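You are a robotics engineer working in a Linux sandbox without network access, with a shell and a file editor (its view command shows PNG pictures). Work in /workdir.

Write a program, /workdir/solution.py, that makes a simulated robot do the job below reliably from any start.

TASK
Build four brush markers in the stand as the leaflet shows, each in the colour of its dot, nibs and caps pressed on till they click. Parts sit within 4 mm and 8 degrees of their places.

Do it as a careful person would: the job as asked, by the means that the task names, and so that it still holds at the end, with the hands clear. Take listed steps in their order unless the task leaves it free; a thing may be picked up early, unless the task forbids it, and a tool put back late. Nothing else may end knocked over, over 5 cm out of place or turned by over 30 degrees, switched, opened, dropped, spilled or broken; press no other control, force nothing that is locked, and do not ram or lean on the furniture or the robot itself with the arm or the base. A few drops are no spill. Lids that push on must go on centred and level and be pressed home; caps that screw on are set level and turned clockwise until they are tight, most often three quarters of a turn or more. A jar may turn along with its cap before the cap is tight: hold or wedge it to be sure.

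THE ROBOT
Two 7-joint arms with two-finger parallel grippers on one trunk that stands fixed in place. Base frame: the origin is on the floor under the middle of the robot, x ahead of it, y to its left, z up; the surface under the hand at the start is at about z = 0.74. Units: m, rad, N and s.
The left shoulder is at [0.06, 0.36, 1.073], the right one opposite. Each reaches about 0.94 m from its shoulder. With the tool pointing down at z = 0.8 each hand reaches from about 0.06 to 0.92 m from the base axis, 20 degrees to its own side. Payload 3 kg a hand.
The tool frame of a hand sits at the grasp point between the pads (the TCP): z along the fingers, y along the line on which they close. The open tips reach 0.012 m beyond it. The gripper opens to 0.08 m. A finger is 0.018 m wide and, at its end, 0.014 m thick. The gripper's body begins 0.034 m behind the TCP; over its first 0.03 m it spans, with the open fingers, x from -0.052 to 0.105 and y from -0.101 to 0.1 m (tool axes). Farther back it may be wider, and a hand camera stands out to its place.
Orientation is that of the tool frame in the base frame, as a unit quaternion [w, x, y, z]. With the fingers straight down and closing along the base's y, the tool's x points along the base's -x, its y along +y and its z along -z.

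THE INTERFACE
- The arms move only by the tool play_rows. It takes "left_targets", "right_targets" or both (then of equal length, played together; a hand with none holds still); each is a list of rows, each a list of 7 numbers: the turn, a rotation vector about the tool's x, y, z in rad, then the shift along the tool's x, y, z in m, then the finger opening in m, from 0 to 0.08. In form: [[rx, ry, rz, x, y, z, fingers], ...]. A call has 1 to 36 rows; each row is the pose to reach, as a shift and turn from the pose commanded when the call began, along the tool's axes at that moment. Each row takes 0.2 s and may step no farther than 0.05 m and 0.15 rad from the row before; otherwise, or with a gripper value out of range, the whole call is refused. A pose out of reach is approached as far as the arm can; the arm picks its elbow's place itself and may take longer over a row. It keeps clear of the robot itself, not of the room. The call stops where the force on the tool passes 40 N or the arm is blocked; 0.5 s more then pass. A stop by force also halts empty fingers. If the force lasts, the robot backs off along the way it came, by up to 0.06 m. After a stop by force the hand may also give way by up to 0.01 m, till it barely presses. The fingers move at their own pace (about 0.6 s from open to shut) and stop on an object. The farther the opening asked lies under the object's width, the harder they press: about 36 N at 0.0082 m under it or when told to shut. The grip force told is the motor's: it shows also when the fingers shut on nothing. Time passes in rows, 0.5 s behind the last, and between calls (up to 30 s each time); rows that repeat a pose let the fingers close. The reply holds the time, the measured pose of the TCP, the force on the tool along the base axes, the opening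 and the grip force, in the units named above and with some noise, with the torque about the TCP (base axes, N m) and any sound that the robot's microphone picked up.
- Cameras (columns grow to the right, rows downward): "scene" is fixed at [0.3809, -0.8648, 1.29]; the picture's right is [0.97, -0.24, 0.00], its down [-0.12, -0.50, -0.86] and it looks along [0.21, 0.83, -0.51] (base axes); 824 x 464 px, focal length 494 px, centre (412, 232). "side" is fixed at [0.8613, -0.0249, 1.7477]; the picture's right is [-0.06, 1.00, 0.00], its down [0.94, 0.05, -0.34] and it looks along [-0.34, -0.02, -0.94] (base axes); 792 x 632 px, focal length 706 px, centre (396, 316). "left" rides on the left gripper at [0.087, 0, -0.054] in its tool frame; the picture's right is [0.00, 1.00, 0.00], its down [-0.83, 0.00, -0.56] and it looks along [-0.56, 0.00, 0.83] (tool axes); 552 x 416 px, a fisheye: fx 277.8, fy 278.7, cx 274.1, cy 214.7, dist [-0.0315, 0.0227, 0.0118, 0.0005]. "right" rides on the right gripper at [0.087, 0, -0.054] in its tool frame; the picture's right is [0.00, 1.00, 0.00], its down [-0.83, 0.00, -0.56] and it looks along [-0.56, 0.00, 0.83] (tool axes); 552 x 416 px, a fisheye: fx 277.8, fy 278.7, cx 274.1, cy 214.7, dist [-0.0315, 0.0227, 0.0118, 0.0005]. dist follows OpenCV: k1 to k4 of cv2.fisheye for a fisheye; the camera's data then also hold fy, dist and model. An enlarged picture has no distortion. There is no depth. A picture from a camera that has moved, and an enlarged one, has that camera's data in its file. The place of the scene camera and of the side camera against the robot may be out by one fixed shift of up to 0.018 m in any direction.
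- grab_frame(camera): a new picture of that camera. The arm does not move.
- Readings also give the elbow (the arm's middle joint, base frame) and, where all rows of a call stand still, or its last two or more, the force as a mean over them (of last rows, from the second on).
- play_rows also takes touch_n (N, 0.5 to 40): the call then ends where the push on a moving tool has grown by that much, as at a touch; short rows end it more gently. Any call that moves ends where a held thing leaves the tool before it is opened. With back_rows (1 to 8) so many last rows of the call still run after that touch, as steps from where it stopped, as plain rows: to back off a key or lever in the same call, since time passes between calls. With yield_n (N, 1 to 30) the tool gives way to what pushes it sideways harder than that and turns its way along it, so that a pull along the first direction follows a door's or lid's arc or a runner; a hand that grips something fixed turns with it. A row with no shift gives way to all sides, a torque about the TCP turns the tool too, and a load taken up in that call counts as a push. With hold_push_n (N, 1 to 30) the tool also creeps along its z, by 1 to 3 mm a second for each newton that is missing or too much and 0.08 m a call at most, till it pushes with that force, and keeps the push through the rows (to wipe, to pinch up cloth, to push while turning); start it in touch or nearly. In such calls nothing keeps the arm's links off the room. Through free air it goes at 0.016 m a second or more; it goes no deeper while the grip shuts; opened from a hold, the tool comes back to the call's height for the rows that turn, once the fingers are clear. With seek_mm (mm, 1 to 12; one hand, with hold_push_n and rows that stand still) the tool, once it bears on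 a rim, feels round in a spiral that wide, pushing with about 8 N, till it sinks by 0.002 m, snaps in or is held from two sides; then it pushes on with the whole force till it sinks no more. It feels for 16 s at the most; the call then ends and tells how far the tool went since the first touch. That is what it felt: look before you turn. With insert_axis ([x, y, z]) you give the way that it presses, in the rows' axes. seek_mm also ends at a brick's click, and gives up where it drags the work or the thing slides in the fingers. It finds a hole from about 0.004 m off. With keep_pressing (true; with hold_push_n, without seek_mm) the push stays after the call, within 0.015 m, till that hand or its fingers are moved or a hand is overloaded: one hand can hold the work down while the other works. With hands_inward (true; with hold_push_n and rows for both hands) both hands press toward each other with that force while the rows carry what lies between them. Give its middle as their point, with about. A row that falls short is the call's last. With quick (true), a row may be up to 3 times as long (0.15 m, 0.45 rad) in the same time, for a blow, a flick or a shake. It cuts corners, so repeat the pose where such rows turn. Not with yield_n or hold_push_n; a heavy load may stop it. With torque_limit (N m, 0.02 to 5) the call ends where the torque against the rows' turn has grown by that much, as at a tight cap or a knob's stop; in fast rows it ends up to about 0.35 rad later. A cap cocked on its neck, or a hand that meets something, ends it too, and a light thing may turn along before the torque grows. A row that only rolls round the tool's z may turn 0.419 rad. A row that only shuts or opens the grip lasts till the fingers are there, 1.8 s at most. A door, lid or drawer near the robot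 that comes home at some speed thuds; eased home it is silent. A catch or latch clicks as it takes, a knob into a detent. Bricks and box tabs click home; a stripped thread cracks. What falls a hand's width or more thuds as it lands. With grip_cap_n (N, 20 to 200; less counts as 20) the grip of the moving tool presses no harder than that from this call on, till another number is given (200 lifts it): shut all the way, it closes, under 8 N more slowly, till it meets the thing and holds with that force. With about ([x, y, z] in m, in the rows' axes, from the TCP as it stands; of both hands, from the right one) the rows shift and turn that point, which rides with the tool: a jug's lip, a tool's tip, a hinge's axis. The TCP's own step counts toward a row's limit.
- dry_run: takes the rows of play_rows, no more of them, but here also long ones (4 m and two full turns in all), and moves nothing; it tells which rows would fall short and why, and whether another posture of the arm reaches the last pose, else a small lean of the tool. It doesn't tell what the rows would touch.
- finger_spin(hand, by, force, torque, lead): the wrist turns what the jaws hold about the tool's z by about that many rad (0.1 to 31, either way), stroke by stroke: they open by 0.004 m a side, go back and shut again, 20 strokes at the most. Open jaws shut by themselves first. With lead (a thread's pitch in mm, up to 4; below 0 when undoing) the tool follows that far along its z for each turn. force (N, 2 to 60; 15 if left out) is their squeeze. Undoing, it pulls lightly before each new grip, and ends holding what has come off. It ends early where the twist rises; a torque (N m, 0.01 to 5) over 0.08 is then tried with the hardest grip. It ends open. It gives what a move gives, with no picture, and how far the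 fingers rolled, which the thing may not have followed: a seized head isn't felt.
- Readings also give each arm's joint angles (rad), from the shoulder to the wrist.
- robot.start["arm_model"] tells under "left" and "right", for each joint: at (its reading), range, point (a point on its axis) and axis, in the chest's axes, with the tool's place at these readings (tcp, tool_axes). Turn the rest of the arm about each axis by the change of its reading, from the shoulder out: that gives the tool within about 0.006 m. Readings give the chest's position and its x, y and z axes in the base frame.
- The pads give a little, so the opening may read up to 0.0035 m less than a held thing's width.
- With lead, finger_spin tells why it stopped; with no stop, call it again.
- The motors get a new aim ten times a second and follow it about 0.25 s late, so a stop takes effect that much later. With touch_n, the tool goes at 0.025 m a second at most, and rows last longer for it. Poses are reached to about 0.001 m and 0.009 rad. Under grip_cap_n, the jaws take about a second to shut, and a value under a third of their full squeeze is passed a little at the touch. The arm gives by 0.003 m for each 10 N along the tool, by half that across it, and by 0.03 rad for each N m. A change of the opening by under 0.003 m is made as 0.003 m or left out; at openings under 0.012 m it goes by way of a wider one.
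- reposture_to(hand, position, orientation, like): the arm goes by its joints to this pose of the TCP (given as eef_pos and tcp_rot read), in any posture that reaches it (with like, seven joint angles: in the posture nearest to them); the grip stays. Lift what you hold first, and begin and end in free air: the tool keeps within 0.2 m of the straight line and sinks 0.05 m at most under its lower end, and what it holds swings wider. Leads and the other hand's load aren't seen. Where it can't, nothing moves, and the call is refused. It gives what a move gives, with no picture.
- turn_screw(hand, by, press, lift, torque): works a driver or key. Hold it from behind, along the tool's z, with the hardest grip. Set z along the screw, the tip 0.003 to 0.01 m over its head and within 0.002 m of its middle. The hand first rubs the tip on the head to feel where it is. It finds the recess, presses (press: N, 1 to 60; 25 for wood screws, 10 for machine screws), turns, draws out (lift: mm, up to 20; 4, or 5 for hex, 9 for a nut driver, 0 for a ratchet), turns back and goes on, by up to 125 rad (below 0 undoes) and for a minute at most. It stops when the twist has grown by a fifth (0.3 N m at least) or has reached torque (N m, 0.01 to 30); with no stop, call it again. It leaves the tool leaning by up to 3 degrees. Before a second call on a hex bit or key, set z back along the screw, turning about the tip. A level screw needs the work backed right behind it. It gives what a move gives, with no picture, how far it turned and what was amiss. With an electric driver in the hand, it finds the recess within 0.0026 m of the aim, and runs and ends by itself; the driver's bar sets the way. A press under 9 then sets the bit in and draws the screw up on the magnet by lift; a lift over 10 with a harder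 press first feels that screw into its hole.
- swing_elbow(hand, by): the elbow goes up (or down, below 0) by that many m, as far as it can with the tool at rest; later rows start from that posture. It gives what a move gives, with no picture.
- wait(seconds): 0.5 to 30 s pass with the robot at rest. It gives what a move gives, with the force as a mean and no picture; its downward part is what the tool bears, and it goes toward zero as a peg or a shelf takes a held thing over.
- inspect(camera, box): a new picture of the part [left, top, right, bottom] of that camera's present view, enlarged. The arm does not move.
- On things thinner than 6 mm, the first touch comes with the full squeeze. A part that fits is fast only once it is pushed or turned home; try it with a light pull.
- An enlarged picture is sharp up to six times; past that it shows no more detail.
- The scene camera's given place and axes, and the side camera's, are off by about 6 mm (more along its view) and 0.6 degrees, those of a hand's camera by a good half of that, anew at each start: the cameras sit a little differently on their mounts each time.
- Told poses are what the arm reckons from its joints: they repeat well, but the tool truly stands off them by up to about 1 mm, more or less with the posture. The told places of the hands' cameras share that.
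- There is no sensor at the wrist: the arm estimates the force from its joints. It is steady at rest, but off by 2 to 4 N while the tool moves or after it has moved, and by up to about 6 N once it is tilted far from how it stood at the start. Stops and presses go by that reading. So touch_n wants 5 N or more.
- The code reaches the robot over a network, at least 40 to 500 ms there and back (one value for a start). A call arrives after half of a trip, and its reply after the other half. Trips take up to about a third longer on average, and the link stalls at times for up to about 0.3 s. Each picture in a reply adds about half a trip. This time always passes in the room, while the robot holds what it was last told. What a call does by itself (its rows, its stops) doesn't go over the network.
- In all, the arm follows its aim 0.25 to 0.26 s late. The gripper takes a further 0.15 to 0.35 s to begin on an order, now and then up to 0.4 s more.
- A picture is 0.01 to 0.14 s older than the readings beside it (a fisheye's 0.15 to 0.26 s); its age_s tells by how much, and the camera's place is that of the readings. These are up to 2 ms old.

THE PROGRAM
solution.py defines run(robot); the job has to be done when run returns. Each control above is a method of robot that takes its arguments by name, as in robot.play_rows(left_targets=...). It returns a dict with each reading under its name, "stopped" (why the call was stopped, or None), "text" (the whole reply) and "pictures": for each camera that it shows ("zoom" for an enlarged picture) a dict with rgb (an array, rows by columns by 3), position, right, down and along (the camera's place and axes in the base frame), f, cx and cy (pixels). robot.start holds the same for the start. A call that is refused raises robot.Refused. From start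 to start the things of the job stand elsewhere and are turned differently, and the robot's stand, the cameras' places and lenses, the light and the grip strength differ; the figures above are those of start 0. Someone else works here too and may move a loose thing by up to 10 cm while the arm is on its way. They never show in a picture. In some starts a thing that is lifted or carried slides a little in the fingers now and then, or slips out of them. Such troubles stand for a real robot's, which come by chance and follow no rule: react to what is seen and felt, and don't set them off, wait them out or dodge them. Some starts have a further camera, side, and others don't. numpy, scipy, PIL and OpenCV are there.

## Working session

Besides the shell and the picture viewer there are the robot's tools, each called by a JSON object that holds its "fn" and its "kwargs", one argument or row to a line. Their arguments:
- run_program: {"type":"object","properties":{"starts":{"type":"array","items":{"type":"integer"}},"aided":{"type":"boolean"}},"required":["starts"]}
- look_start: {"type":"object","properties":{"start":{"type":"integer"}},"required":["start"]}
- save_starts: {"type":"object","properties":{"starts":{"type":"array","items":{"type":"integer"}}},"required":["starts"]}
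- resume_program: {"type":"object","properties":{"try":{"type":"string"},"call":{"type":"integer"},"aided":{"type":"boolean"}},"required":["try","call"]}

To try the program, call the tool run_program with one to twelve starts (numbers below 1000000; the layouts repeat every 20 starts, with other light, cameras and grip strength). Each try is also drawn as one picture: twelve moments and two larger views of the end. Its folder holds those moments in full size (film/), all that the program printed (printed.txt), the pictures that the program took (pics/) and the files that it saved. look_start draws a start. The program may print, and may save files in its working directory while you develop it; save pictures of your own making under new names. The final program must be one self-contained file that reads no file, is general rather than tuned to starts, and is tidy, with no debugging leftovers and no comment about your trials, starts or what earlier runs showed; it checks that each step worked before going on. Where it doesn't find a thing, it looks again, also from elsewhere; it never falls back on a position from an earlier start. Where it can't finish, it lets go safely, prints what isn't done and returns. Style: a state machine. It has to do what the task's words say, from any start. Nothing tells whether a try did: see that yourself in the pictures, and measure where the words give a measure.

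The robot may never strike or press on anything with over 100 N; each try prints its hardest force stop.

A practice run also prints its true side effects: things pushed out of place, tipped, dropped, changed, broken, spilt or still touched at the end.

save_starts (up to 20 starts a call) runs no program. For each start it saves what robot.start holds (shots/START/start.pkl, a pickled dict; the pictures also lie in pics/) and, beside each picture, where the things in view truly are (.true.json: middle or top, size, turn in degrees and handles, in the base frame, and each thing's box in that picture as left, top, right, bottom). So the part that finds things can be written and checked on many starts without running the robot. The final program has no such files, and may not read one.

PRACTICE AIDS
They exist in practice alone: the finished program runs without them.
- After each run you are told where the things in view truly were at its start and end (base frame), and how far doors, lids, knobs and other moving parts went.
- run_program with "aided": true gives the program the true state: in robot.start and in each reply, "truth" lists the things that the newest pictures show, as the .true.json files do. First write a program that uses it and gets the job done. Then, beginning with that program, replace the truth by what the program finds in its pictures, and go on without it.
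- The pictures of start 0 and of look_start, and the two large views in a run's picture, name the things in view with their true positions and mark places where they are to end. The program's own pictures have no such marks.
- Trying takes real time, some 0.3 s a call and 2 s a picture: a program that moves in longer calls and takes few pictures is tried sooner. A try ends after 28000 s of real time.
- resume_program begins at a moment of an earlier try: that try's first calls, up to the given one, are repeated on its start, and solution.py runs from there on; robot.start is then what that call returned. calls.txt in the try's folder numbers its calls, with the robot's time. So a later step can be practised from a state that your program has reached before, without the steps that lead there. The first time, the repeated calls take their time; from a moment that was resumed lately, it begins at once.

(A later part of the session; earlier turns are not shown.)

{"fn": "run_program", "kwargs": {
  "starts": [110,111,112,113,114,115,116,117,118,119]
}}

```text
start 110: the program ran to its end; ended at 966 s after 562 calls; force stops 0; side effects: none; picture: runs/024_start110/film.png
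truly, at the start (base frame, m): pink marker barrel middle [0.506, 0.419, 0.77], turned 90.0 degrees; pink ink cartridge middle [0.65, 0.349, 0.8], turned 90.0 degrees; yellow marker barrel middle [0.506, 0.309, 0.77], turned 90.0 degrees; yellow ink cartridge middle [0.65, 0.481, 0.8], turned 90.0 degrees; teal marker barrel middle [0.506, 0.474, 0.77], turned 90.0 degrees; teal ink cartridge middle [0.65, 0.305, 0.8], turned 90.0 degrees; purple marker barrel middle [0.506, 0.364, 0.77], turned 90.0 degrees; purple ink cartridge middle [0.65, 0.437, 0.8], turned 90.0 degrees; pink brush nib middle [0.653, 0.073, 0.761], turned -79.0 degrees; pink marker cap middle [0.711, -0.166, 0.762], turned 59.0 degrees; yellow brush nib middle [0.686, -0.007, 0.76], turned 69.0 degrees; yellow marker cap middle [0.68, -0.233, 0.763], turned 46.0 degrees; teal brush nib middle [0.411, -0.012, 0.761], turned 101.0 degrees; teal marker cap middle [0.474, -0.285, 0.761], turned -91.0 degrees; purple brush nib middle [0.593, -0.168, 0.76], turned 161.0 degrees; purple marker cap middle [0.518, 0.072, 0.763], turned 80.0 degrees
truly, at the end (base frame, m): pink marker barrel middle [0.598, 0.207, 0.803], turned 106.0 degrees; pink ink cartridge middle [0.598, 0.207, 0.816], turned 89.0 degrees; yellow marker barrel middle [0.597, 0.15, 0.803], turned 108.0 degrees; yellow ink cartridge middle [0.598, 0.15, 0.816], turned 86.0 degrees; teal marker barrel middle [0.598, 0.091, 0.803], turned 108.0 degrees; teal ink cartridge middle [0.598, 0.091, 0.816], turned 105.0 degrees; purple marker barrel middle [0.598, 0.034, 0.803], turned 102.0 degrees; purple ink cartridge middle [0.598, 0.034, 0.816], turned 91.0 degrees; pink brush nib middle [0.598, 0.207, 0.862], turned -168.0 degrees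; pink marker cap middle [0.598, 0.207, 0.864], turned -165.0 degrees; yellow brush nib middle [0.597, 0.15, 0.862], turned -165.0 degrees; yellow marker cap middle [0.597, 0.15, 0.864], turned 154.0 degrees; teal brush nib middle [0.598, 0.091, 0.862], turned -170.0 degrees; teal marker cap middle [0.598, 0.091, 0.864], turned -166.0 degrees; purple brush nib middle [0.598, 0.034, 0.862], turned -160.0 degrees; purple marker cap middle [0.598, 0.034, 0.864], turned 107.0 degrees
The pink marker is built.
The yellow marker is built.
The teal marker is built.
The purple marker is built.

start 111: the program ran to its end; ended at 913 s after 504 calls; force stops 0; side effects: none; picture: runs/024_start111/film.png
truly, at the start (base frame, m): pink marker barrel middle [0.506, 0.219, 0.77], turned 90.0 degrees; pink ink cartridge middle [0.65, 0.149, 0.8], turned 90.0 degrees; yellow marker barrel middle [0.506, 0.109, 0.77], turned 90.0 degrees; yellow ink cartridge middle [0.65, 0.281, 0.8], turned 90.0 degrees; teal marker barrel middle [0.506, 0.274, 0.77], turned 90.0 degrees; teal ink cartridge middle [0.65, 0.105, 0.8], turned 90.0 degrees; purple marker barrel middle [0.506, 0.164, 0.77], turned 90.0 degrees; purple ink cartridge middle [0.65, 0.237, 0.8], turned 90.0 degrees; pink brush nib middle [0.745, -0.268, 0.748], turned -49.0 degrees; pink marker cap middle [0.438, -0.458, 0.762], turned 7.0 degrees; yellow brush nib middle [0.665, -0.329, 0.76], turned -47.0 degrees; yellow marker cap middle [0.711, -0.443, 0.762], turned -103.0 degrees; teal brush nib middle [0.423, -0.214, 0.76], turned 40.0 degrees; teal marker cap middle [0.709, -0.05, 0.762], turned -121.0 degrees; purple brush nib middle [0.468, -0.345, 0.761], turned -130.0 degrees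; purple marker cap middle [0.643, -0.414, 0.767], turned 31.0 degrees
truly, at the end (base frame, m): pink marker barrel middle [0.599, 0.008, 0.803], turned 105.0 degrees; pink ink cartridge middle [0.598, 0.008, 0.816], turned 89.0 degrees; yellow marker barrel middle [0.598, -0.051, 0.803], turned 94.0 degrees; yellow ink cartridge middle [0.599, -0.051, 0.816], turned 96.0 degrees; teal marker barrel middle [0.598, -0.108, 0.803], turned 103.0 degrees; teal ink cartridge middle [0.599, -0.109, 0.816], turned 106.0 degrees; purple marker barrel middle [0.599, -0.166, 0.803], turned 102.0 degrees; purple ink cartridge middle [0.599, -0.166, 0.816], turned 101.0 degrees; pink brush nib middle [0.599, 0.008, 0.862], turned -46.0 degrees; pink marker cap middle [0.599, 0.008, 0.864], turned -165.0 degrees; yellow brush nib middle [0.598, -0.051, 0.862], turned 167.0 degrees; yellow marker cap middle [0.598, -0.051, 0.864], turned -165.0 degrees; teal brush nib middle [0.598, -0.108, 0.862], turned 166.0 degrees; teal marker cap middle [0.598, -0.108, 0.864], turned -165.0 degrees; purple brush nib middle [0.599, -0.166, 0.862], turned 146.0 degrees; purple marker cap middle [0.599, -0.166, 0.864], turned -164.0 degrees
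The pink marker is built.
The yellow marker is built.
The teal marker is built.
The purple marker is built.

start 112: the program ran to its end; ended at 1048 s after 498 calls; force stops 0; side effects: none; picture: runs/024_start112/film.png
truly, at the start (base frame, m): pink marker barrel middle [0.506, 0.369, 0.77], turned 90.0 degrees; pink ink cartridge middle [0.65, 0.299, 0.8], turned 90.0 degrees; yellow marker barrel middle [0.506, 0.259, 0.77], turned 90.0 degrees; yellow ink cartridge middle [0.65, 0.431, 0.8], turned 90.0 degrees; teal marker barrel middle [0.506, 0.424, 0.77], turned 90.0 degrees; teal ink cartridge middle [0.65, 0.255, 0.8], turned 90.0 degrees; purple marker barrel middle [0.506, 0.314, 0.77], turned 90.0 degrees; purple ink cartridge middle [0.65, 0.387, 0.8], turned 90.0 degrees; pink brush nib middle [0.666, -0.067, 0.76], turned 4.0 degrees; pink marker cap middle [0.719, -0.071, 0.762], turned 87.0 degrees; yellow brush nib middle [0.561, -0.236, 0.76], turned -119.0 degrees; yellow marker cap middle [0.709, -0.28, 0.762], turned 71.0 degrees; teal brush nib middle [0.498, -0.406, 0.749], turned -114.0 degrees; teal marker cap middle [0.684, -0.223, 0.763], turned -168.0 degrees; purple brush nib middle [0.525, -0.066, 0.761], turned 95.0 degrees; purple marker cap middle [0.712, -0.031, 0.762], turned -144.0 degrees
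truly, at the end (base frame, m): pink marker barrel middle [0.597, 0.158, 0.803], turned 102.0 degrees; pink ink cartridge middle [0.597, 0.158, 0.816], turned 102.0 degrees; yellow marker barrel middle [0.598, 0.1, 0.803], turned 107.0 degrees; yellow ink cartridge middle [0.598, 0.1, 0.816], turned 83.0 degrees; teal marker barrel middle [0.598, 0.042, 0.803], turned 102.0 degrees; teal ink cartridge middle [0.597, 0.042, 0.816], turned 98.0 degrees; purple marker barrel middle [0.598, -0.016, 0.803], turned 102.0 degrees; purple ink cartridge middle [0.598, -0.016, 0.816], turned 91.0 degrees; pink brush nib middle [0.597, 0.158, 0.862], turned 170.0 degrees; pink marker cap middle [0.597, 0.158, 0.864], turned -165.0 degrees; yellow brush nib middle [0.598, 0.1, 0.862], turned 166.0 degrees; yellow marker cap middle [0.598, 0.1, 0.864], turned -165.0 degrees; teal brush nib middle [0.598, 0.042, 0.862], turned -12.0 degrees; teal marker cap middle [0.598, 0.042, 0.864], turned 150.0 degrees; purple brush nib middle [0.598, -0.016, 0.862], turned 167.0 degrees; purple marker cap middle [0.598, -0.016, 0.864], turned 120.0 degrees
The pink marker is built.
The yellow marker is built.
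The teal marker is built.
The purple marker is built.

start 113: the program ran to its end; ended at 1006 s after 540 calls; force stops 1, the hardest at 40 N; side effects: none; picture: runs/024_start113/film.png
truly, at the start (base frame, m): pink marker barrel middle [0.506, 0.368, 0.77], turned 90.0 degrees; pink ink cartridge middle [0.65, 0.299, 0.8], turned 90.0 degrees; yellow marker barrel middle [0.506, 0.258, 0.77], turned 90.0 degrees; yellow ink cartridge middle [0.65, 0.431, 0.8], turned 90.0 degrees; teal marker barrel middle [0.506, 0.423, 0.77], turned 90.0 degrees; teal ink cartridge middle [0.65, 0.255, 0.8], turned 90.0 degrees; purple marker barrel middle [0.506, 0.313, 0.77], turned 90.0 degrees; purple ink cartridge middle [0.65, 0.387, 0.8], turned 90.0 degrees; pink brush nib middle [0.649, -0.084, 0.76], turned 48.0 degrees; pink marker cap middle [0.502, -0.311, 0.762], turned 179.0 degrees; yellow brush nib middle [0.459, -0.117, 0.76], turned -153.0 degrees; yellow marker cap middle [0.703, -0.218, 0.763], turned 168.0 degrees; teal brush nib middle [0.667, 0.175, 0.76], turned 114.0 degrees; teal marker cap middle [0.586, -0.277, 0.763], turned 124.0 degrees; purple brush nib middle [0.488, -0.196, 0.76], turned -13.0 degrees; purple marker cap middle [0.72, 0.102, 0.762], turned 88.0 degrees
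truly, at the end (base frame, m): pink marker barrel middle [0.598, 0.157, 0.803], turned 105.0 degrees; pink ink cartridge middle [0.598, 0.157, 0.816], turned 90.0 degrees; yellow marker barrel middle [0.598, 0.099, 0.803], turned 106.0 degrees; yellow ink cartridge middle [0.598, 0.1, 0.816], turned 85.0 degrees; teal marker barrel middle [0.598, 0.041, 0.803], turned 102.0 degrees; teal ink cartridge middle [0.598, 0.041, 0.816], turned 102.0 degrees; purple marker barrel middle [0.598, -0.017, 0.803], turned 104.0 degrees; purple ink cartridge middle [0.599, -0.017, 0.816], turned 91.0 degrees; pink brush nib middle [0.598, 0.157, 0.862], turned -168.0 degrees; pink marker cap middle [0.598, 0.157, 0.864], turned 165.0 degrees; yellow brush nib middle [0.598, 0.099, 0.862], turned -166.0 degrees; yellow marker cap middle [0.598, 0.099, 0.864], turned -161.0 degrees; teal brush nib middle [0.598, 0.041, 0.862], turned -165.0 degrees; teal marker cap middle [0.598, 0.041, 0.864], turned 178.0 degrees; purple brush nib middle [0.598, -0.017, 0.862], turned -134.0 degrees; purple marker cap middle [0.598, -0.017, 0.864], turned -165.0 degrees
The pink marker is built.
The yellow marker is built.
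The teal marker is built.
The purple marker is built.

start 114: the program ran to its end; ended at 900 s after 542 calls; force stops 0; side effects: none; picture: runs/024_start114/film.png
truly, at the start (base frame, m): pink marker barrel middle [0.606, 0.369, 0.77], turned 90.0 degrees; pink ink cartridge middle [0.75, 0.299, 0.8], turned 90.0 degrees; yellow marker barrel middle [0.606, 0.259, 0.77], turned 90.0 degrees; yellow ink cartridge middle [0.75, 0.431, 0.8], turned 90.0 degrees; teal marker barrel middle [0.606, 0.424, 0.77], turned 90.0 degrees; teal ink cartridge middle [0.75, 0.255, 0.8], turned 90.0 degrees; purple marker barrel middle [0.606, 0.314, 0.77], turned 90.0 degrees; purple ink cartridge middle [0.75, 0.387, 0.8], turned 90.0 degrees; pink brush nib middle [0.523, -0.063, 0.761], turned 176.0 degrees; pink marker cap middle [0.909, -0.127, 0.751], turned 142.0 degrees; yellow brush nib middle [0.675, -0.17, 0.76], turned -149.0 degrees; yellow marker cap middle [0.845, 0.025, 0.751], turned 6.0 degrees; teal brush nib middle [0.786, -0.222, 0.761], turned 89.0 degrees; teal marker cap middle [0.525, 0.024, 0.763], turned -79.0 degrees; purple brush nib middle [0.584, -0.287, 0.761], turned -15.0 degrees; purple marker cap middle [0.784, -0.291, 0.763], turned -40.0 degrees
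truly, at the end (base frame, m): pink marker barrel middle [0.698, 0.158, 0.803], turned 103.0 degrees; pink ink cartridge middle [0.698, 0.158, 0.816], turned 94.0 degrees; yellow marker barrel middle [0.698, 0.1, 0.803], turned 105.0 degrees; yellow ink cartridge middle [0.698, 0.1, 0.816], turned 92.0 degrees; teal marker barrel middle [0.699, 0.042, 0.803], turned 105.0 degrees; teal ink cartridge middle [0.699, 0.042, 0.816], turned 105.0 degrees; purple marker barrel middle [0.698, -0.016, 0.803], turned 105.0 degrees; purple ink cartridge middle [0.698, -0.016, 0.816], turned 93.0 degrees; pink brush nib middle [0.698, 0.158, 0.862], turned -153.0 degrees; pink marker cap middle [0.698, 0.158, 0.864], turned 136.0 degrees; yellow brush nib middle [0.698, 0.1, 0.862], turned 166.0 degrees; yellow marker cap middle [0.698, 0.1, 0.864], turned 65.0 degrees; teal brush nib middle [0.699, 0.042, 0.862], turned 165.0 degrees; teal marker cap middle [0.699, 0.042, 0.864], turned 118.0 degrees; purple brush nib middle [0.698, -0.016, 0.862], turned -3.0 degrees; purple marker cap middle [0.698, -0.016, 0.864], turned 62.0 degrees
The pink marker is built.
The yellow marker is built.
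The teal marker is built.
The purple marker is built.

start 115: the program ran to its end; ended at 1197 s after 608 calls; force stops 0; side effects: none; picture: runs/024_start115/film.png
truly, at the start (base frame, m): pink marker barrel middle [0.406, 0.319, 0.77], turned 90.0 degrees; pink ink cartridge middle [0.55, 0.249, 0.8], turned 90.0 degrees; yellow marker barrel middle [0.406, 0.209, 0.77], turned 90.0 degrees; yellow ink cartridge middle [0.55, 0.381, 0.8], turned 90.0 degrees; teal marker barrel middle [0.406, 0.374, 0.77], turned 90.0 degrees; teal ink cartridge middle [0.55, 0.205, 0.8], turned 90.0 degrees; purple marker barrel middle [0.406, 0.264, 0.77], turned 90.0 degrees; purple ink cartridge middle [0.55, 0.337, 0.8], turned 90.0 degrees; pink brush nib middle [0.608, 0.013, 0.76], turned 75.0 degrees; pink marker cap middle [0.321, -0.088, 0.763], turned 141.0 degrees; yellow brush nib middle [0.446, -0.235, 0.765], turned -55.0 degrees; yellow marker cap middle [0.382, -0.2, 0.763], turned -149.0 degrees; teal brush nib middle [0.419, 0.103, 0.76], turned 51.0 degrees; teal marker cap middle [0.575, -0.233, 0.763], turned 135.0 degrees; purple brush nib middle [0.517, -0.4, 0.748], turned -84.0 degrees; purple marker cap middle [0.577, -0.371, 0.762], turned 150.0 degrees
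truly, at the end (base frame, m): pink marker barrel middle [0.498, 0.108, 0.803], turned 105.0 degrees; pink ink cartridge middle [0.498, 0.108, 0.816], turned 90.0 degrees; yellow marker barrel middle [0.498, 0.049, 0.803], turned 102.0 degrees; yellow ink cartridge middle [0.498, 0.049, 0.816], turned 90.0 degrees; teal marker barrel middle [0.497, -0.008, 0.803], turned 105.0 degrees; teal ink cartridge middle [0.498, -0.008, 0.816], turned 111.0 degrees; purple marker barrel middle [0.499, -0.067, 0.803], turned 105.0 degrees; purple ink cartridge middle [0.499, -0.067, 0.816], turned 90.0 degrees; pink brush nib middle [0.498, 0.108, 0.862], turned 166.0 degrees; pink marker cap middle [0.498, 0.108, 0.864], turned 167.0 degrees; yellow brush nib middle [0.498, 0.049, 0.862], turned -15.0 degrees; yellow marker cap middle [0.498, 0.049, 0.864], turned -155.0 degrees; teal brush nib middle [0.497, -0.008, 0.862], turned 163.0 degrees; teal marker cap middle [0.497, -0.008, 0.864], turned -43.0 degrees; purple brush nib middle [0.499, -0.067, 0.862], turned 45.0 degrees; purple marker cap middle [0.499, -0.067, 0.864], turned 166.0 degrees
The pink marker is built.
The yellow marker is built.
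The teal marker is built.
The purple marker is built.

start 116: the program ran to its end; ended at 970 s after 565 calls; force stops 0; side effects: none; picture: runs/024_start116/film.png
truly, at the start (base frame, m): pink marker barrel middle [0.606, 0.268, 0.77], turned 90.0 degrees; pink ink cartridge middle [0.75, 0.199, 0.8], turned 90.0 degrees; yellow marker barrel middle [0.606, 0.158, 0.77], turned 90.0 degrees; yellow ink cartridge middle [0.75, 0.331, 0.8], turned 90.0 degrees; teal marker barrel middle [0.606, 0.323, 0.77], turned 90.0 degrees; teal ink cartridge middle [0.75, 0.155, 0.8], turned 90.0 degrees; purple marker barrel middle [0.606, 0.213, 0.77], turned 90.0 degrees; purple ink cartridge middle [0.75, 0.287, 0.8], turned 90.0 degrees; pink brush nib middle [0.802, -0.104, 0.761], turned -76.0 degrees; pink marker cap middle [0.579, -0.213, 0.762], turned 82.0 degrees; yellow brush nib middle [0.577, -0.284, 0.761], turned -104.0 degrees; yellow marker cap middle [0.799, -0.245, 0.762], turned 123.0 degrees; teal brush nib middle [0.769, 0.047, 0.761], turned 22.0 degrees; teal marker cap middle [0.518, -0.099, 0.762], turned 117.0 degrees; purple brush nib middle [0.788, -0.156, 0.761], turned -97.0 degrees; purple marker cap middle [0.812, -0.059, 0.762], turned 30.0 degrees
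truly, at the end (base frame, m): pink marker barrel middle [0.698, 0.057, 0.803], turned 105.0 degrees; pink ink cartridge middle [0.698, 0.056, 0.816], turned 89.0 degrees; yellow marker barrel middle [0.698, -0.001, 0.803], turned 102.0 degrees; yellow ink cartridge middle [0.698, -0.001, 0.816], turned 104.0 degrees; teal marker barrel middle [0.698, -0.058, 0.803], turned 102.0 degrees; teal ink cartridge middle [0.698, -0.058, 0.816], turned -88.0 degrees; purple marker barrel middle [0.697, -0.117, 0.803], turned 102.0 degrees; purple ink cartridge middle [0.697, -0.117, 0.816], turned 103.0 degrees; pink brush nib middle [0.698, 0.057, 0.862], turned -166.0 degrees; pink marker cap middle [0.698, 0.057, 0.864], turned 166.0 degrees; yellow brush nib middle [0.698, -0.001, 0.862], turned 165.0 degrees; yellow marker cap middle [0.698, -0.001, 0.864], turned 167.0 degrees; teal brush nib middle [0.698, -0.058, 0.862], turned 169.0 degrees; teal marker cap middle [0.698, -0.058, 0.864], turned -167.0 degrees; purple brush nib middle [0.697, -0.117, 0.862], turned -135.0 degrees; purple marker cap middle [0.697, -0.117, 0.864], turned -165.0 degrees
The pink marker is built.
The yellow marker is built.
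The teal marker is built.
The purple marker is built.

start 117: the program ran to its end; ended at 1015 s after 589 calls; force stops 0; side effects: none; picture: runs/024_start117/film.png
truly, at the start (base frame, m): pink marker barrel middle [0.556, 0.369, 0.77], turned 90.0 degrees; pink ink cartridge middle [0.7, 0.299, 0.8], turned 90.0 degrees; yellow marker barrel middle [0.556, 0.259, 0.77], turned 90.0 degrees; yellow ink cartridge middle [0.7, 0.431, 0.8], turned 90.0 degrees; teal marker barrel middle [0.556, 0.424, 0.77], turned 90.0 degrees; teal ink cartridge middle [0.7, 0.255, 0.8], turned 90.0 degrees; purple marker barrel middle [0.556, 0.314, 0.77], turned 90.0 degrees; purple ink cartridge middle [0.7, 0.387, 0.8], turned 90.0 degrees; pink brush nib middle [0.647, -0.129, 0.761], turned 172.0 degrees; pink marker cap middle [0.752, -0.281, 0.763], turned 2.0 degrees; yellow brush nib middle [0.578, -0.014, 0.76], turned 142.0 degrees; yellow marker cap middle [0.629, -0.268, 0.763], turned 143.0 degrees; teal brush nib middle [0.557, -0.348, 0.752], turned 3.0 degrees; teal marker cap middle [0.762, 0.107, 0.762], turned -108.0 degrees; purple brush nib middle [0.572, 0.071, 0.761], turned 132.0 degrees; purple marker cap middle [0.497, 0.022, 0.763], turned -170.0 degrees
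truly, at the end (base frame, m): pink marker barrel middle [0.648, 0.158, 0.803], turned 106.0 degrees; pink ink cartridge middle [0.647, 0.157, 0.816], turned 105.0 degrees; yellow marker barrel middle [0.649, 0.1, 0.803], turned 105.0 degrees; yellow ink cartridge middle [0.648, 0.1, 0.816], turned 105.0 degrees; teal marker barrel middle [0.648, 0.042, 0.803], turned 105.0 degrees; teal ink cartridge middle [0.649, 0.042, 0.816], turned 105.0 degrees; purple marker barrel middle [0.648, -0.017, 0.803], turned 105.0 degrees; purple ink cartridge middle [0.649, -0.017, 0.816], turned 89.0 degrees; pink brush nib middle [0.648, 0.158, 0.862], turned -139.0 degrees; pink marker cap middle [0.648, 0.158, 0.864], turned -169.0 degrees; yellow brush nib middle [0.649, 0.1, 0.862], turned 167.0 degrees; yellow marker cap middle [0.649, 0.1, 0.864], turned 45.0 degrees; teal brush nib middle [0.648, 0.042, 0.862], turned -106.0 degrees; teal marker cap middle [0.648, 0.042, 0.864], turned -165.0 degrees; purple brush nib middle [0.648, -0.017, 0.862], turned -99.0 degrees; purple marker cap middle [0.648, -0.017, 0.864], turned 161.0 degrees
The pink marker is built.
The yellow marker is built.
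The teal marker is built.
The purple marker is built.

start 118: the program ran to its end; ended at 1038 s after 533 calls; force stops 0; side effects: none; picture: runs/024_start118/film.png
truly, at the start (base frame, m): pink marker barrel middle [0.456, 0.269, 0.77], turned 90.0 degrees; pink ink cartridge middle [0.6, 0.199, 0.8], turned 90.0 degrees; yellow marker barrel middle [0.456, 0.159, 0.77], turned 90.0 degrees; yellow ink cartridge middle [0.6, 0.331, 0.8], turned 90.0 degrees; teal marker barrel middle [0.456, 0.324, 0.77], turned 90.0 degrees; teal ink cartridge middle [0.6, 0.155, 0.8], turned 90.0 degrees; purple marker barrel middle [0.456, 0.214, 0.77], turned 90.0 degrees; purple ink cartridge middle [0.6, 0.287, 0.8], turned 90.0 degrees; pink brush nib middle [0.69, -0.194, 0.748], turned -7.0 degrees; pink marker cap middle [0.435, -0.349, 0.763], turned 57.0 degrees; yellow brush nib middle [0.409, -0.235, 0.76], turned -54.0 degrees; yellow marker cap middle [0.364, -0.196, 0.763], turned -151.0 degrees; teal brush nib middle [0.391, -0.35, 0.761], turned -24.0 degrees; teal marker cap middle [0.655, -0.2, 0.763], turned -151.0 degrees; purple brush nib middle [0.508, -0.205, 0.76], turned 102.0 degrees; purple marker cap middle [0.624, -0.075, 0.763], turned 41.0 degrees
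truly, at the end (base frame, m): pink marker barrel middle [0.548, 0.057, 0.803], turned 102.0 degrees; pink ink cartridge middle [0.548, 0.056, 0.816], turned 98.0 degrees; yellow marker barrel middle [0.548, -0.001, 0.803], turned 103.0 degrees; yellow ink cartridge middle [0.548, -0.001, 0.816], turned 103.0 degrees; teal marker barrel middle [0.548, -0.059, 0.803], turned 105.0 degrees; teal ink cartridge middle [0.548, -0.059, 0.816], turned 106.0 degrees; purple marker barrel middle [0.548, -0.117, 0.803], turned 102.0 degrees; purple ink cartridge middle [0.549, -0.117, 0.816], turned 91.0 degrees; pink brush nib middle [0.548, 0.057, 0.862], turned -45.0 degrees; pink marker cap middle [0.548, 0.057, 0.864], turned 141.0 degrees; yellow brush nib middle [0.548, -0.001, 0.862], turned -165.0 degrees; yellow marker cap middle [0.548, -0.001, 0.864], turned 178.0 degrees; teal brush nib middle [0.548, -0.059, 0.862], turned 152.0 degrees; teal marker cap middle [0.548, -0.059, 0.864], turned 107.0 degrees; purple brush nib middle [0.548, -0.117, 0.862], turned -166.0 degrees; purple marker cap middle [0.548, -0.117, 0.864], turned 177.0 degrees
The pink marker is built.
The yellow marker is built.
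The teal marker is built.
The purple marker is built.

start 119: the program ran to its end; ended at 975 s after 539 calls; force stops 0; side effects: none; picture: runs/024_start119/film.png
truly, at the start (base frame, m): pink marker barrel middle [0.506, 0.369, 0.77], turned 90.0 degrees; pink ink cartridge middle [0.65, 0.299, 0.8], turned 90.0 degrees; yellow marker barrel middle [0.506, 0.259, 0.77], turned 90.0 degrees; yellow ink cartridge middle [0.65, 0.431, 0.8], turned 90.0 degrees; teal marker barrel middle [0.506, 0.424, 0.77], turned 90.0 degrees; teal ink cartridge middle [0.65, 0.255, 0.8], turned 90.0 degrees; purple marker barrel middle [0.506, 0.314, 0.77], turned 90.0 degrees; purple ink cartridge middle [0.65, 0.387, 0.8], turned 90.0 degrees; pink brush nib middle [0.438, -0.273, 0.76], turned -47.0 degrees; pink marker cap middle [0.428, -0.007, 0.763], turned 111.0 degrees; yellow brush nib middle [0.685, -0.13, 0.76], turned -100.0 degrees; yellow marker cap middle [0.455, -0.157, 0.763], turned 9.0 degrees; teal brush nib middle [0.67, -0.244, 0.761], turned 61.0 degrees; teal marker cap middle [0.574, -0.139, 0.763], turned 4.0 degrees; purple brush nib middle [0.56, -0.066, 0.76], turned -129.0 degrees; purple marker cap middle [0.684, -0.09, 0.763], turned -14.0 degrees
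truly, at the end (base frame, m): pink marker barrel middle [0.598, 0.158, 0.803], turned 103.0 degrees; pink ink cartridge middle [0.598, 0.158, 0.816], turned 94.0 degrees; yellow marker barrel middle [0.599, 0.1, 0.803], turned 104.0 degrees; yellow ink cartridge middle [0.598, 0.1, 0.816], turned 96.0 degrees; teal marker barrel middle [0.6, 0.042, 0.803], turned 108.0 degrees; teal ink cartridge middle [0.601, 0.042, 0.816], turned 107.0 degrees; purple marker barrel middle [0.601, -0.016, 0.803], turned 105.0 degrees; purple ink cartridge middle [0.601, -0.017, 0.816], turned 84.0 degrees; pink brush nib middle [0.598, 0.158, 0.862], turned -165.0 degrees; pink marker cap middle [0.598, 0.158, 0.864], turned -162.0 degrees; yellow brush nib middle [0.599, 0.1, 0.862], turned -165.0 degrees; yellow marker cap middle [0.599, 0.1, 0.864], turned -137.0 degrees; teal brush nib middle [0.6, 0.042, 0.862], turned 172.0 degrees; teal marker cap middle [0.6, 0.042, 0.864], turned -14.0 degrees; purple brush nib middle [0.601, -0.016, 0.862], turned -99.0 degrees; purple marker cap middle [0.601, -0.016, 0.864], turned 15.0 degrees
The pink marker is built.
The yellow marker is built.
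The teal marker is built.
The purple marker is built.
```

```bash
cd /workdir; ls runs/024_start113; sed -n '1,3p;14,19p' runs/024_start113/calls.txt | cut -c1-220; for s in 110 111 112 113 114 115 116 117 118 119; do echo $s waits: $(grep -n " wait" runs/024_start$s/calls.txt | cut -c1-40 | tr '\n' ';') stops: $(grep -ci "left the tool" runs/024_start$s/calls.txt); done
```

```text
calls.txt
film
film.png
pics
printed.txt
solution.py
1 1.5 s reposture_to
2 4.5 s reposture_to
3 4.7 s inspect
14 23.4 s play_rows
15 28.3 s play_rows
16 31.9 s play_rows
17 33.0 s play_rows
18 35.1 s play_rows
19 37.3 s reposture_to
110 waits: 281:281 514.1 s wait; stops: 0
111 waits: stops: 0
112 waits: stops: 0
113 waits: stops: 0
114 waits: stops: 0
115 waits: 307:307 653.7 s wait;359:359 754.3 s wait;385:385 800.8 s wait;481:481 979.2 s wait; stops: 0
116 waits: stops: 0
117 waits: 138:138 280.3 s wait;300:300 564.7 s wait;547:547 956.6 s wait; stops: 0
118 waits: 280:280 576.4 s wait;358:358 721.4 s wait; stops: 0
119 waits: stops: 0
```

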